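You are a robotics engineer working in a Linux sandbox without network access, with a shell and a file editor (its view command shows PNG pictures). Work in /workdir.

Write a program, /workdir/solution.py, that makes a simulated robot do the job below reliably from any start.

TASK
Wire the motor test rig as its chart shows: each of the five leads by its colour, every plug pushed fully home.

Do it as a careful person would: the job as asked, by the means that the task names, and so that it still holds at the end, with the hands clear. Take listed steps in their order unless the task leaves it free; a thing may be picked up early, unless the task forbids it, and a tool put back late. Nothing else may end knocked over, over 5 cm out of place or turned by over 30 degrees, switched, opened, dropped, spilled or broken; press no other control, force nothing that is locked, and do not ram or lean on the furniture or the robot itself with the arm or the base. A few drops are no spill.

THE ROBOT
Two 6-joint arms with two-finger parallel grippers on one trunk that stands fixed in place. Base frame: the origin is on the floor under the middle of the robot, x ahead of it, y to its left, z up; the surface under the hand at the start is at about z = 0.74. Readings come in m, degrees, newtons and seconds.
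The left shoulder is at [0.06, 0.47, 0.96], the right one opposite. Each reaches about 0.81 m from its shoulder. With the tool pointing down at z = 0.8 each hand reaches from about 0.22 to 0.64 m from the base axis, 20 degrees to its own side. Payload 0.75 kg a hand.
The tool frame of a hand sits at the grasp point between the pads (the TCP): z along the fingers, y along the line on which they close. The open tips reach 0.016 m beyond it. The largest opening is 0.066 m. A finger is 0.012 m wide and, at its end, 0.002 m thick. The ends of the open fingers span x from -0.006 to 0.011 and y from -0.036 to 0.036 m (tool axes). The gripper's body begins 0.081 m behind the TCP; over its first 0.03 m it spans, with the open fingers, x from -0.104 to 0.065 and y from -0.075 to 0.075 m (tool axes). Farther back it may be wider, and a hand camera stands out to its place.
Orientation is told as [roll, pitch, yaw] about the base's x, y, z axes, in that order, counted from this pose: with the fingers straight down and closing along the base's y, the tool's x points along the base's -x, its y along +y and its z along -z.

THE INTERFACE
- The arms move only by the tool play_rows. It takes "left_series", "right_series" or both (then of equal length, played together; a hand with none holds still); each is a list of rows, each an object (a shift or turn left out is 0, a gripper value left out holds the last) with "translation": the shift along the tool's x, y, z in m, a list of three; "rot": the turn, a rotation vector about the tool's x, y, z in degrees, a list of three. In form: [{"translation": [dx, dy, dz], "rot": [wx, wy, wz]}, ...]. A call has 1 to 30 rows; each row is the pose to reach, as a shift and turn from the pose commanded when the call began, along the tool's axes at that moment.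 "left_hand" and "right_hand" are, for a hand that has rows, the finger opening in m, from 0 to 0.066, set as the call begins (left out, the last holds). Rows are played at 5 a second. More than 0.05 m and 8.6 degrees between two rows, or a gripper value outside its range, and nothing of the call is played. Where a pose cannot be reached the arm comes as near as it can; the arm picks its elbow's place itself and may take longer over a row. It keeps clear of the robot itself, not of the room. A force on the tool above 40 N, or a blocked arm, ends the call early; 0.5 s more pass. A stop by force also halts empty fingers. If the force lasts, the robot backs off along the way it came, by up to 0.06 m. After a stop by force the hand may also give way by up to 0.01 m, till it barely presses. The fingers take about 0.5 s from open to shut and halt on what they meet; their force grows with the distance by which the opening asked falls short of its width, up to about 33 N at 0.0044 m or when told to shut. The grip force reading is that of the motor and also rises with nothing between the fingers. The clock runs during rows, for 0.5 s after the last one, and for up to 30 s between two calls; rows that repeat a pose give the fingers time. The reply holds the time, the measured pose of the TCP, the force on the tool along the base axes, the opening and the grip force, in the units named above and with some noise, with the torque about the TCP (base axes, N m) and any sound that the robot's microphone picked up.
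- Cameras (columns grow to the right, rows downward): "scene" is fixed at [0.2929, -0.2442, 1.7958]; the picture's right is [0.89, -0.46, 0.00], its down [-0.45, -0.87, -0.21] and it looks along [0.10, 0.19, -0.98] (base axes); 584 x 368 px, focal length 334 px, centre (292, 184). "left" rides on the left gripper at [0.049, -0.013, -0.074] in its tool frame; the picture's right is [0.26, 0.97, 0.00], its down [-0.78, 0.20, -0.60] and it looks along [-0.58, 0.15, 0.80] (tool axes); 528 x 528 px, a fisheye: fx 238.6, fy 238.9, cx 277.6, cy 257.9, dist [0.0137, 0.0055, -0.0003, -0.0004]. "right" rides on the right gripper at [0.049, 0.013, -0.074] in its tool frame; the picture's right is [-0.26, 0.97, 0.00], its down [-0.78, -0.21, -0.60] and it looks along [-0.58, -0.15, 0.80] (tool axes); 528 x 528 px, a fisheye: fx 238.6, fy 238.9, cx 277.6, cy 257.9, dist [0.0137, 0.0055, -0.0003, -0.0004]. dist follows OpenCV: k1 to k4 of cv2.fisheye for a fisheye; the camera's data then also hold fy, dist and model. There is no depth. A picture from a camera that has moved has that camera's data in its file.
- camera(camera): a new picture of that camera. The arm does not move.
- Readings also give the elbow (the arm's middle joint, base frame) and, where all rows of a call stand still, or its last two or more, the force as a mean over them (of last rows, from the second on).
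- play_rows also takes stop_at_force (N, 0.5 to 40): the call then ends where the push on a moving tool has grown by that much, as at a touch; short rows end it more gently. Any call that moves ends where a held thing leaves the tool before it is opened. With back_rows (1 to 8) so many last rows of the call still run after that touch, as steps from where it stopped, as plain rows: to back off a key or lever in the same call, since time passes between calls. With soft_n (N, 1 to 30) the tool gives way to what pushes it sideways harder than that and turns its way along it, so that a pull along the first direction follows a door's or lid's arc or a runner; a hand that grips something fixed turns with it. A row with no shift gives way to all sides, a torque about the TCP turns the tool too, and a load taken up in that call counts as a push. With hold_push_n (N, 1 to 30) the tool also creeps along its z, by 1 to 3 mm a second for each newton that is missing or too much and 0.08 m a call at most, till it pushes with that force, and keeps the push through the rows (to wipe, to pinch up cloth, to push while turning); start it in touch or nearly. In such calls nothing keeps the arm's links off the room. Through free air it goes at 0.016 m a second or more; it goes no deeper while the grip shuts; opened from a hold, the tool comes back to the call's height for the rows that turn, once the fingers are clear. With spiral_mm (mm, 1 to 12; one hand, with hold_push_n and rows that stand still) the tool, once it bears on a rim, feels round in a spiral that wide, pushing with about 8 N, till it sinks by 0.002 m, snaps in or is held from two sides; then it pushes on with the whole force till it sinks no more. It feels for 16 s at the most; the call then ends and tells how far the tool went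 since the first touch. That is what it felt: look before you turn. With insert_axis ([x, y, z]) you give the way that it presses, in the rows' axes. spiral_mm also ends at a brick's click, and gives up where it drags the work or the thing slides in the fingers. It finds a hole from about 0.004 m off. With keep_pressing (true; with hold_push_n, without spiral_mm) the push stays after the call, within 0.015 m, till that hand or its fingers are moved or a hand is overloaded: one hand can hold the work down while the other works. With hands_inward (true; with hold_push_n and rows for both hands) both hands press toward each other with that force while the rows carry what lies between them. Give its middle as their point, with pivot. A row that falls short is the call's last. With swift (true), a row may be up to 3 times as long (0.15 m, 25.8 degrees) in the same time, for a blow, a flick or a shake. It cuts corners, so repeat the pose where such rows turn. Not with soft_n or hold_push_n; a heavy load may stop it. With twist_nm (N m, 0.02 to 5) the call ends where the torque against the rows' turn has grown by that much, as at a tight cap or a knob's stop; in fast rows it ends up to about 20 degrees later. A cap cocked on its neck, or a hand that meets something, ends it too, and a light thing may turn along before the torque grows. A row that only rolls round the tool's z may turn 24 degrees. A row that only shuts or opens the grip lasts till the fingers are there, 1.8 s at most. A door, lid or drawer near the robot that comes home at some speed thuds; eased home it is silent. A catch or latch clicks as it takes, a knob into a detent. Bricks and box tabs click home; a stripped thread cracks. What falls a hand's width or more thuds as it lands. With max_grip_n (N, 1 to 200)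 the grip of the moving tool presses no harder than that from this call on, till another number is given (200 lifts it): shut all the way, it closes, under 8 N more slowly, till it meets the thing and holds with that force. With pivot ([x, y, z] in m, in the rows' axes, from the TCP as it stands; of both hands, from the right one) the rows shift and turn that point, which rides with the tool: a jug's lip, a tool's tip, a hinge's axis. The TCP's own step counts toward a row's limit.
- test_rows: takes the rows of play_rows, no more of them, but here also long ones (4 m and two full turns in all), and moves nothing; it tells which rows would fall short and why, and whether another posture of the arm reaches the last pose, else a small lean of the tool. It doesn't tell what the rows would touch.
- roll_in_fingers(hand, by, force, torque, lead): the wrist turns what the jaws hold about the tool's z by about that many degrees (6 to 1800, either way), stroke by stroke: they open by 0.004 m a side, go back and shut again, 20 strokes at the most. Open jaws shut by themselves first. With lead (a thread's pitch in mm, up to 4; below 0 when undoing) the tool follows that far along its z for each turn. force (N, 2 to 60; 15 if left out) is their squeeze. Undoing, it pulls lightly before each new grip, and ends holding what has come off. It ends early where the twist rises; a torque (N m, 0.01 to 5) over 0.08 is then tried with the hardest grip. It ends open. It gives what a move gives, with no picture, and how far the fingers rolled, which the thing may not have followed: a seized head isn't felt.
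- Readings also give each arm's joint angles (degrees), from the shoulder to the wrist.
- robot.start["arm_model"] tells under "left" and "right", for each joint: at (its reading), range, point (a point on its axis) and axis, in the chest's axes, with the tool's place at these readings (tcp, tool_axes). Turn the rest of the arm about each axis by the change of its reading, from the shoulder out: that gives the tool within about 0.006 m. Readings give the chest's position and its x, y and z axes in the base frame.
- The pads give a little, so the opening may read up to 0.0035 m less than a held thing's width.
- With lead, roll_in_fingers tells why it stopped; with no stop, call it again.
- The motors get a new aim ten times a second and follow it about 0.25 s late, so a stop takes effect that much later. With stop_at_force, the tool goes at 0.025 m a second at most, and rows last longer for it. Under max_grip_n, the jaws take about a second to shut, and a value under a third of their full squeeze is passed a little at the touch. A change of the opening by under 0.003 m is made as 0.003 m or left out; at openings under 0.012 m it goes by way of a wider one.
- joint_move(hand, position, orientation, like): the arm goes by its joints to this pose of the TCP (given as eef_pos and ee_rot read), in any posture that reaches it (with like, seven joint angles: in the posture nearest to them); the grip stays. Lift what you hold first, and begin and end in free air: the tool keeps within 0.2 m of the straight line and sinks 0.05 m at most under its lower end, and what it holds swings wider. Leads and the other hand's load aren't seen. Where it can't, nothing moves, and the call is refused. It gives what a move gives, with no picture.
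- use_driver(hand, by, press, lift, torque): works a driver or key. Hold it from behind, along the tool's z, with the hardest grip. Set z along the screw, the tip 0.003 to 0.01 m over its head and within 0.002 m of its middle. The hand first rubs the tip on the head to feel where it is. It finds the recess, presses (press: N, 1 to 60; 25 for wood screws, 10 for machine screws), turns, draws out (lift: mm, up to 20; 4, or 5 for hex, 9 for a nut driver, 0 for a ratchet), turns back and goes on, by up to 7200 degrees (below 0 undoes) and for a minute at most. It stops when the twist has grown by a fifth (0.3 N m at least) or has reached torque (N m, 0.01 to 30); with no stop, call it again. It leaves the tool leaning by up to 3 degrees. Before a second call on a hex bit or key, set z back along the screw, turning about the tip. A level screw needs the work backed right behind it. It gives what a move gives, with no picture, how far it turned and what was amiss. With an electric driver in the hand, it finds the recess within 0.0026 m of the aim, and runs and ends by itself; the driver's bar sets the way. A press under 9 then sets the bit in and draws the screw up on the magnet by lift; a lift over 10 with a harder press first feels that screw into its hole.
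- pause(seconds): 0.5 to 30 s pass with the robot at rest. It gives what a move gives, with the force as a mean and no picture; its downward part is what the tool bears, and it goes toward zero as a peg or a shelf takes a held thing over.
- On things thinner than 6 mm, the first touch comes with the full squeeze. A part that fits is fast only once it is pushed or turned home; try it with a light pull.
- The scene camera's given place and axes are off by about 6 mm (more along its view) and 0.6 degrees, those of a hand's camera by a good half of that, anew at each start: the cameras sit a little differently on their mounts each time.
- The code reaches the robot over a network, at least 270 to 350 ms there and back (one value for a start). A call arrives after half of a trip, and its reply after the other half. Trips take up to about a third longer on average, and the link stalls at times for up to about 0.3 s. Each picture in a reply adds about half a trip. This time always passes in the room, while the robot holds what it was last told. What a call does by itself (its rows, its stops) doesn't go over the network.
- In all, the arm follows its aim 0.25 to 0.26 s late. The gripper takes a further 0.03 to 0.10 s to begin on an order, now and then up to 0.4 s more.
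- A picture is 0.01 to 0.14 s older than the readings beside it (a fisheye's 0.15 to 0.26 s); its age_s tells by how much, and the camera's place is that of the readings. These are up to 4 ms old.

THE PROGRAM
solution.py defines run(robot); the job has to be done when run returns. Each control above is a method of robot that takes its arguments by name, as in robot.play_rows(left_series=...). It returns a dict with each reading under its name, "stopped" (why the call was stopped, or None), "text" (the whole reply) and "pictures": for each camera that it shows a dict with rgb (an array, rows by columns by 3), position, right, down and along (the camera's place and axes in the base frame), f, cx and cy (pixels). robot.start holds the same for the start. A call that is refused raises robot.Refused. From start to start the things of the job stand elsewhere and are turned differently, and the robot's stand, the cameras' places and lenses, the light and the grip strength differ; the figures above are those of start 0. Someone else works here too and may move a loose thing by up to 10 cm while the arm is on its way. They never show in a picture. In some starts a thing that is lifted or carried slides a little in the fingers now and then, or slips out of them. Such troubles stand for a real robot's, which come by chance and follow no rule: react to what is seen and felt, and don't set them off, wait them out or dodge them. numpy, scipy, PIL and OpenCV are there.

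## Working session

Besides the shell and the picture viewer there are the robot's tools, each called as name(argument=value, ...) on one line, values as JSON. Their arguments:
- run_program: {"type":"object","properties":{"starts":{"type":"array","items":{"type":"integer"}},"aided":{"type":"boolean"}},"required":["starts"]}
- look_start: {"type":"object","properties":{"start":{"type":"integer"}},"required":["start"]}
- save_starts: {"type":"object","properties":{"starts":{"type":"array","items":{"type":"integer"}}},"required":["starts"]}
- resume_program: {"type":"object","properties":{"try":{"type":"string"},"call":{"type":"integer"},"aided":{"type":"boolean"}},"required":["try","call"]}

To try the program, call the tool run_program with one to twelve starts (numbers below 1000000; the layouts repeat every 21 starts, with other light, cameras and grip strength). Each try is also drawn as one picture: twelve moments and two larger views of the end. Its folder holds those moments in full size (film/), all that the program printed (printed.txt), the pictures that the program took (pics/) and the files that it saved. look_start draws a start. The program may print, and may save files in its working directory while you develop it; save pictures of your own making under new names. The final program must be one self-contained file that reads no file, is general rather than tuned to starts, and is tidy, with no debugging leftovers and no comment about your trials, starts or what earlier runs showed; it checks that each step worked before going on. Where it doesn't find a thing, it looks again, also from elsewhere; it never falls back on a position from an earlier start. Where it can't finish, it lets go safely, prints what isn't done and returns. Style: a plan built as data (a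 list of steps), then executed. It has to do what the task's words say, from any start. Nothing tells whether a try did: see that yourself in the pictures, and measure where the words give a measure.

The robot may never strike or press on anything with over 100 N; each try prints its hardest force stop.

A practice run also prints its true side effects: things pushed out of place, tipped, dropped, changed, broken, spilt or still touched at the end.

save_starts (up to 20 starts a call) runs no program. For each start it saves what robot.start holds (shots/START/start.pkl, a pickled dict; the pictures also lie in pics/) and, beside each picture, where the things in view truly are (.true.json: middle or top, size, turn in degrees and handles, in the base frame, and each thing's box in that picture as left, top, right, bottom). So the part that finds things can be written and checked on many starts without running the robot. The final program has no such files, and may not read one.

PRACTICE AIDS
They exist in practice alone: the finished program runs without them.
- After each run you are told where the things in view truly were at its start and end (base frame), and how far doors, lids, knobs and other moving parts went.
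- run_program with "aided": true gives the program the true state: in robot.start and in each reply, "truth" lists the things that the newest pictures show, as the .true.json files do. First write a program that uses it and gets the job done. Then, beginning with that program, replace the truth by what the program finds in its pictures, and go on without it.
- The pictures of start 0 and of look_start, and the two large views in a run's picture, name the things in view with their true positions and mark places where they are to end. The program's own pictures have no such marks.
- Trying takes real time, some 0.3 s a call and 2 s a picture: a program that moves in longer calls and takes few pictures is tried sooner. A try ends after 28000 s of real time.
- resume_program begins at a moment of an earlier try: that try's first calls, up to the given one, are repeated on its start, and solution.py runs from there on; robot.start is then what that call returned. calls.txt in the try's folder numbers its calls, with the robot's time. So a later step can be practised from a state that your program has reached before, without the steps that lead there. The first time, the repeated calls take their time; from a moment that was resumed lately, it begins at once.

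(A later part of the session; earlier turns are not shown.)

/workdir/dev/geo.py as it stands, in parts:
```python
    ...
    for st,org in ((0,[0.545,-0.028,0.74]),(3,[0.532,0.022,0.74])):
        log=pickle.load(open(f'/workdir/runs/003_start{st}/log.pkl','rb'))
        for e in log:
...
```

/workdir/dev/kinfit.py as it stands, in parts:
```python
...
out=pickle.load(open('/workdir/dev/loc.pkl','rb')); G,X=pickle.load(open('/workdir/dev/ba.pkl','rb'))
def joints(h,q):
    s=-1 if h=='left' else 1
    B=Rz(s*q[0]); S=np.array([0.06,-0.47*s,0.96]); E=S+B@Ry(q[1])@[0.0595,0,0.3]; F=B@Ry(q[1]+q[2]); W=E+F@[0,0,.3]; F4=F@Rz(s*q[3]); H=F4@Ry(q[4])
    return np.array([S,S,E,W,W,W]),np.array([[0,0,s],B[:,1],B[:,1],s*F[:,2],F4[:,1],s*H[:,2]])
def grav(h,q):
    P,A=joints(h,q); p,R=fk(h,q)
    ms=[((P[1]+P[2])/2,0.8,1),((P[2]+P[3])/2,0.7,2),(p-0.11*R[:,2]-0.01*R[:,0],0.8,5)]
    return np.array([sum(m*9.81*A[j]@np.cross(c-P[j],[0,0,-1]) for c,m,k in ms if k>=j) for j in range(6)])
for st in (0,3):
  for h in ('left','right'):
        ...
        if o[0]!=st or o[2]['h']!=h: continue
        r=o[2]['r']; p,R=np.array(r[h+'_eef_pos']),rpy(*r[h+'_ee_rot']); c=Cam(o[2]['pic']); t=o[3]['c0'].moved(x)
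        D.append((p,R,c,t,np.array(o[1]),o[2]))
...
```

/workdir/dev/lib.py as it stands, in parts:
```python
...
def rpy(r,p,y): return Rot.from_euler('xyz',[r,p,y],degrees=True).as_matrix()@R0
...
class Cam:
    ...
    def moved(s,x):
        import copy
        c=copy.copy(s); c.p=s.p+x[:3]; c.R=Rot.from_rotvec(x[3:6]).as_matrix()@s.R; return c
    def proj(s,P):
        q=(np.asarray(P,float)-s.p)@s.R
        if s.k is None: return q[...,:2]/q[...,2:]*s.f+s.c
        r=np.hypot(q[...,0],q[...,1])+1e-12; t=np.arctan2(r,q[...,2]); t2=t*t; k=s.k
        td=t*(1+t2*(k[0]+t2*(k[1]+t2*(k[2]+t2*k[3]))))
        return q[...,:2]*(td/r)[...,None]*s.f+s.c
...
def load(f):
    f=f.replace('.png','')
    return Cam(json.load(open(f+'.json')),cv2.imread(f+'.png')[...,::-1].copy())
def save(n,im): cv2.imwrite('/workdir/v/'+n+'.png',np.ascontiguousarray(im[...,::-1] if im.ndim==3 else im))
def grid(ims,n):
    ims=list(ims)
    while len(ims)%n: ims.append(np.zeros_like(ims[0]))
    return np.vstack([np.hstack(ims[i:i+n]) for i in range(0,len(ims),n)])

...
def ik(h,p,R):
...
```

View /workdir/v/a.png

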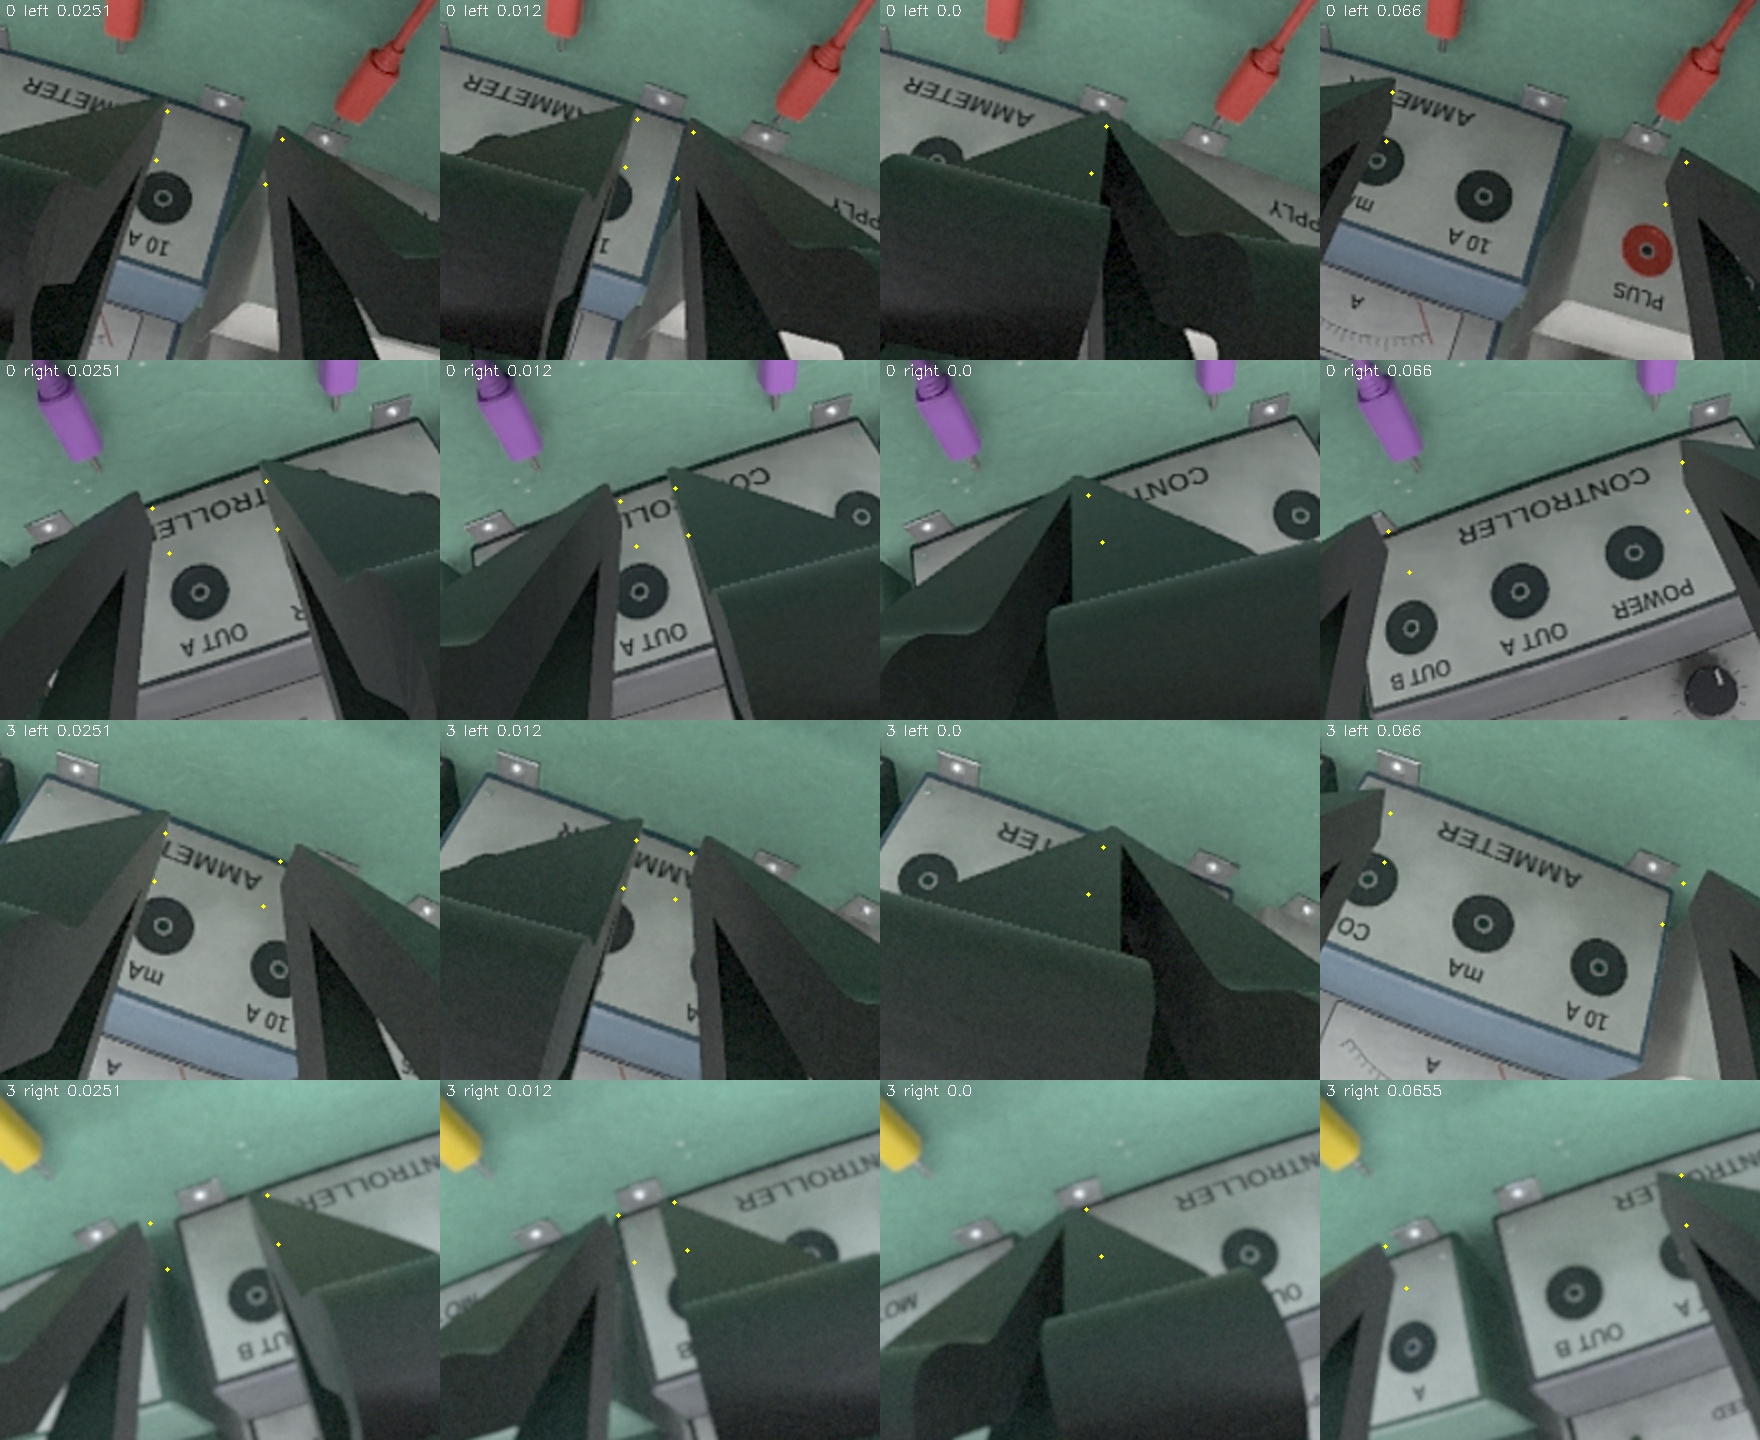

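```bash
cd /workdir/dev; cat > stiff.py <<'EOF'
from lib import *
src=open('kinfit.py').read(); exec(src[src.index('def joints'):src.index('for st in')])
np.set_printoptions(precision=3)
for st in (0,3):
  log=pickle.load(open(f'/workdir/runs/003_start{st}/log.pkl','rb'))
  for h in ('left','right'):
    D=[];qp=None
    for e in log:
        if e['h']!=h or e['tag'].startswith('pic'): continue
        r=e['r'];p,R=np.array(r[h+'_eef_pos']),rpy(*r[h+'_ee_rot']); qc=ik(h,*e['cmd']); q=ik(h,p,R)
        P,A=joints(h,q); F=np.array(r.get(h+'_mean force',r[h+'_contact_force'])); T=np.array(r[h+'_wrist_torque'])
        tau=np.array([a@(np.cross(p-c,F)+T) for a,c in zip(A,P)])
        if qp is not None: D.append((q-qc,tau,grav(h,q),qc-qp,e['tag']))
        qp=qc
    dq,tau,g,mv=[np.array([d[i] for d in D]) for i in range(4)]; big=np.array([d[4]=='' for d in D])
    print(st,h)
    for j in range(6):
        M=np.stack([dq[:,j],g[:,j],np.ones(len(dq))],1); x=np.linalg.lstsq(M,tau[:,j],rcond=None)[0]
        s=f'  j{j} kp {x[0]:.1f} g {x[1]:.3f} c {x[2]:.2f} res {np.std(M@x-tau[:,j]):.2f} of {tau[:,j].std():.2f} gmean {g[:,j].mean():.2f}'
        for sg in (1,-1):
            k=big&(mv[:,j]*sg>0.03); y=np.degrees(dq[k,j])
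            if j in(1,2):
                c=np.polyfit(g[k,j],y,1); s+=f' | {sg:+d}: {c[0]:.3f}g+{c[1]:.2f} sd {np.std(y-np.polyval(c,g[k,j])):.2f} mean {y.mean():.2f}'
            else: s+=f' | {sg:+d}: {y.mean():.2f} sd {y.std():.2f}'
        print(s)
EOF
python3 stiff.py
```

```text
0 left
  j0 kp 25.9 g 0.000 c 0.04 res 0.29 of 0.29 gmean 0.00 | +1: 0.03 sd 0.18 | -1: 0.07 sd 0.11
  j1 kp 27.8 g 0.021 c -0.42 res 0.35 of 0.45 gmean 6.62 | +1: 0.075g+-0.24 sd 0.16 mean 0.27 | -1: 0.269g+0.14 sd 0.14 mean 1.61
  j2 kp 109.8 g 0.252 c -1.49 res 0.43 of 0.79 gmean 2.95 | +1: -0.225g+0.66 sd 0.17 mean 0.03 | -1: 0.192g+0.20 sd 0.26 mean 0.79
  j3 kp -2.8 g 0.504 c -0.09 res 0.08 of 0.08 gmean 0.20 | +1: -0.12 sd 0.30 | -1: 0.42 sd 0.23
  j4 kp -32.8 g 0.480 c -0.08 res 0.42 of 0.44 gmean 0.16 | +1: -0.23 sd 0.14 | -1: 0.34 sd 0.22
  j5 kp -1.6 g -0.279 c 0.01 res 0.03 of 0.03 gmean 0.01 | +1: -0.24 sd 0.30 | -1: 0.26 sd 0.35
0 right
  j0 kp 14.8 g 0.000 c -0.07 res 0.32 of 0.33 gmean 0.00 | +1: -0.04 sd 0.16 | -1: 0.16 sd 0.17
  j1 kp 22.8 g 0.064 c -0.54 res 0.39 of 0.46 gmean 6.64 | +1: 0.029g+0.09 sd 0.12 mean 0.28 | -1: 0.259g+0.18 sd 0.14 mean 1.57
  j2 kp 117.0 g 0.326 c -1.58 res 0.42 of 0.93 gmean 2.95 | +1: 0.111g+-0.38 sd 0.14 mean -0.07 | -1: -0.416g+2.11 sd 0.15 mean 0.84
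  j3 kp -0.7 g 0.562 c -0.08 res 0.09 of 0.09 gmean 0.20 | +1: 0.11 sd 0.40 | -1: 0.30 sd 0.37
  j4 kp -18.2 g 0.324 c 0.10 res 0.50 of 0.50 gmean 0.16 | +1: 0.00 sd 0.16 | -1: 0.33 sd 0.19
  j5 kp -0.4 g -0.545 c 0.01 res 0.03 of 0.03 gmean 0.01 | +1: -0.18 sd 0.32 | -1: 0.11 sd 0.58
3 left
  j0 kp 2.7 g 0.000 c 0.04 res 0.29 of 0.29 gmean 0.00 | +1: -0.05 sd 0.17 | -1: 0.19 sd 0.23
  j1 kp 26.0 g 0.001 c -0.25 res 0.38 of 0.46 gmean 6.62 | +1: 0.079g+-0.24 sd 0.16 mean 0.29 | -1: 0.265g+0.10 sd 0.17 mean 1.54
  j2 kp 107.9 g -0.203 c -0.29 res 0.45 of 0.89 gmean 2.95 | +1: 0.144g+-0.48 sd 0.15 mean -0.08 | -1: 0.027g+0.84 sd 0.26 mean 0.92
  j3 kp -4.8 g 0.453 c -0.11 res 0.08 of 0.09 gmean 0.20 | +1: -0.04 sd 0.30 | -1: 0.37 sd 0.47
  j4 kp -32.7 g 0.193 c -0.05 res 0.48 of 0.49 gmean 0.16 | +1: -0.22 sd 0.17 | -1: 0.30 sd 0.19
  j5 kp -1.0 g -0.242 c 0.00 res 0.03 of 0.03 gmean 0.01 | +1: -0.25 sd 0.51 | -1: 0.11 sd 0.33
3 right
  j0 kp -2.7 g 0.000 c -0.02 res 0.31 of 0.31 gmean 0.00 | +1: 0.04 sd 0.14 | -1: 0.03 sd 0.16
  j1 kp 29.6 g 0.034 c -0.48 res 0.34 of 0.44 gmean 6.64 | +1: 0.108g+-0.43 sd 0.18 mean 0.29 | -1: 0.199g+0.55 sd 0.17 mean 1.61
  j2 kp 104.2 g -0.048 c -0.76 res 0.45 of 0.81 gmean 2.94 | +1: -0.063g+0.20 sd 0.21 mean 0.03 | -1: 0.296g+-0.08 sd 0.28 mean 0.83
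  j3 kp -1.1 g 0.512 c -0.08 res 0.08 of 0.08 gmean 0.20 | +1: -0.08 sd 0.16 | -1: 0.25 sd 0.30
  j4 kp -7.4 g 0.028 c 0.02 res 0.45 of 0.45 gmean 0.16 | +1: -0.24 sd 0.17 | -1: 0.24 sd 0.32
  j5 kp -2.3 g -0.241 c 0.01 res 0.03 of 0.03 gmean 0.01 | +1: 0.01 sd 0.26 | -1: 0.09 sd 0.25
```

```bash
cd /workdir/dev; cat > fing.py <<'EOF'
from lib import *
from scipy.ndimage import map_coordinates, gaussian_filter
# cameras in tool frame
def toolcam(pic,r,h):
    c=Cam(pic); p,R=np.array(r[h+'_eef_pos']),rpy(*r[h+'_ee_rot']); c.p=R.T@(c.p-p); c.R=R.T@c.R; return c
MN={(0,'left'):(1.4,1.8,-2.6),(0,'right'):(-1.9,2,5.5),(3,'left'):(-3.5,1.3,8.3),(3,'right'):(2.8,4.5,-6.3)}
sets=[]
for st in (0,3):
    log=pickle.load(open(f'/workdir/runs/003_start{st}/log.pkl','rb'))
    for h in ('left','right'):
        E=[e for e in log if e['tag']=='pic' and e['h']==h]
        c=toolcam(E[0]['pic'],E[0]['r'],h); c.rgb=np.percentile(np.array([e['pic']['rgb'] for e in E]),80,axis=0).astype(np.uint8)
        S=[(c,0.066)]+[(toolcam(e['pic'],e['r'],h),e['r'][h+'_opening']) for e in log if e['tag']=='picopen' and e['h']==h][:3]
        for k,_ in S: k.p,k.R=c.p,c.R
        sets.append((np.array(MN[st,h])/1000,S))
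def model(g,o):
    # apex A, tip corner B, outer edge point C, inner edge point E (for +y finger, y from the pad)
    A=np.array([g[0],g[1],0.016]);B=np.array([g[2],0,0.016]);C=np.array([g[3],g[4],-0.014]);E=np.array([g[5],0,-0.014]);A0=np.array([g[0],0,0.016])
    P=[];T=[];D=[]
    for s in (-1,1):
        for a,b,d,n in ((A,C,(1,0.5,0),16),(A0,B,(0,-1,0.3),6),(B,E,(-0.3,-1,0),16)):
            t=np.linspace(0.15,0.85,n)[:,None]; m=np.array([1,s,1])
            P.append((a+(b-a)*t+[0,o/2,0])*m);T.append(np.tile((b-a)*m,(n,1)));D.append(np.tile(np.array(d)*m,(n,1)))
    return np.vstack(P),np.vstack(T),np.vstack(D)
def edges(c,im,P,T,D,L):
    u=c.proj(P); t=c.proj(P+1e-3*T)-u; t/=np.linalg.norm(t,axis=1,keepdims=True)
    n=np.stack([-t[:,1],t[:,0]],1); g=((c.proj(P+1e-4*D)-u)*n).sum(1); n*=np.sign(g)[:,None]
    o=np.arange(-L-1.5,L+1.6,0.5)
    S=u[:,None,None]+o[None,:,None,None]*n[:,None,None]+np.array([-1,0,1])[None,None,:,None]*t[:,None,None]
    pr=map_coordinates(im,[S[...,1],S[...,0]],order=1).mean(2)
    dv=(pr[:,4:]-pr[:,:-4])/(pr[:,4:]+pr[:,:-4]+12); oo=o[2:-2]
    gr=pr[:,3:-1]-pr[:,1:-3]
    k=np.argmax((gr*(dv>0.1)*(1-0.4*(oo/L)**2))[:,1:-1],1)+1; i=np.arange(len(P))
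    a,b,cc=gr[i,k-1],gr[i,k],gr[i,k+1]
    off=oo[k]+0.5*np.clip(0.5*(a-cc)/np.minimum(a-2*b+cc,-1e-3),-1,1)
    return (dv[i,k]>0.1)&(b>=a)&(b>=cc),u+off[:,None]*n,n
g=np.array([0.0075,0.002,-0.003,0.013,0.018,-0.008]); X=np.array([np.r_[m,0,0,0] for m,_ in sets]); X0=X.copy()
for L in (10,8,5,3,2):
    E=[[edges(c.moved(x),gaussian_filter(c.rgb[...,1].astype(float),0.6),*model(g,o),L) for c,o in S] for x,(m,S) in zip(X,sets)]
    def res(v):
        out=[]
        for x,(m,S),Es in zip(v[6:].reshape(-1,6),sets,E):
            for (c,o),(ok,mm,n) in zip(S,Es): out.append(((c.moved(x).proj(model(v[:6],o)[0])-mm)*n).sum(1)[ok]/(0.1*L))
        return np.r_[np.concatenate(out),((v[6:].reshape(-1,6)-X0)/([0.001]*3+[0.006]*3)).ravel()]
    s=least_squares(res,np.r_[g,X.ravel()],loss='cauchy',x_scale=0.001); g=s.x[:6];X=s.x[6:].reshape(-1,6)
    print(g*1000,np.median(abs(s.fun))*0.1*L)
print(X[:,:3]*1000,np.degrees(X[:,3:]))
ims=[]
for x,(m,S) in zip(X,sets):
    for c,o in S[::2]:
        im=cv2.resize((255*(c.rgb/255.)**0.6).astype(np.uint8)[160:310,140:420],None,fx=3,fy=3,interpolation=cv2.INTER_CUBIC)
        for u in c.moved(x).proj(model(g,o)[0]): cv2.circle(im,tuple(((u-[140,160]+0.5)*3-0.5).round().astype(int)),1,(255,255,0),-1)
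        ims.append(im)
save('a',grid(ims[:4],2))
EOF
python3 fing.py
```

```text
[ 8.9264  1.4302 -1.0836 15.3708 13.4663 -6.0217] 0.47348063931244333
[ 9.4009  1.8181 -0.56   15.9079 13.7519 -4.9152] 0.3297477754093454
[ 9.5777  1.587  -0.5604 15.8959 14.1092 -4.4527] 0.24347065264193388
[ 9.6167  1.6346 -0.6955 15.8977 14.2778 -3.7677] 0.165160558611915
[ 9.6465  1.5526 -0.7237 15.8133 14.5224 -3.6232] 0.11812314822848911
[[ 2.5185  0.737  -5.3445]
 [-2.3337 -0.2013  3.5426]
 [-4.233   0.4801  7.0108]
 [ 5.2983  3.7893 -6.5955]] [[ 0.1356  0.1338  0.1272]
 [-0.2036 -0.1629 -0.336 ]
 [ 0.0965 -0.0533  0.0613]
 [-0.3308 -0.0722  0.1252]]
```

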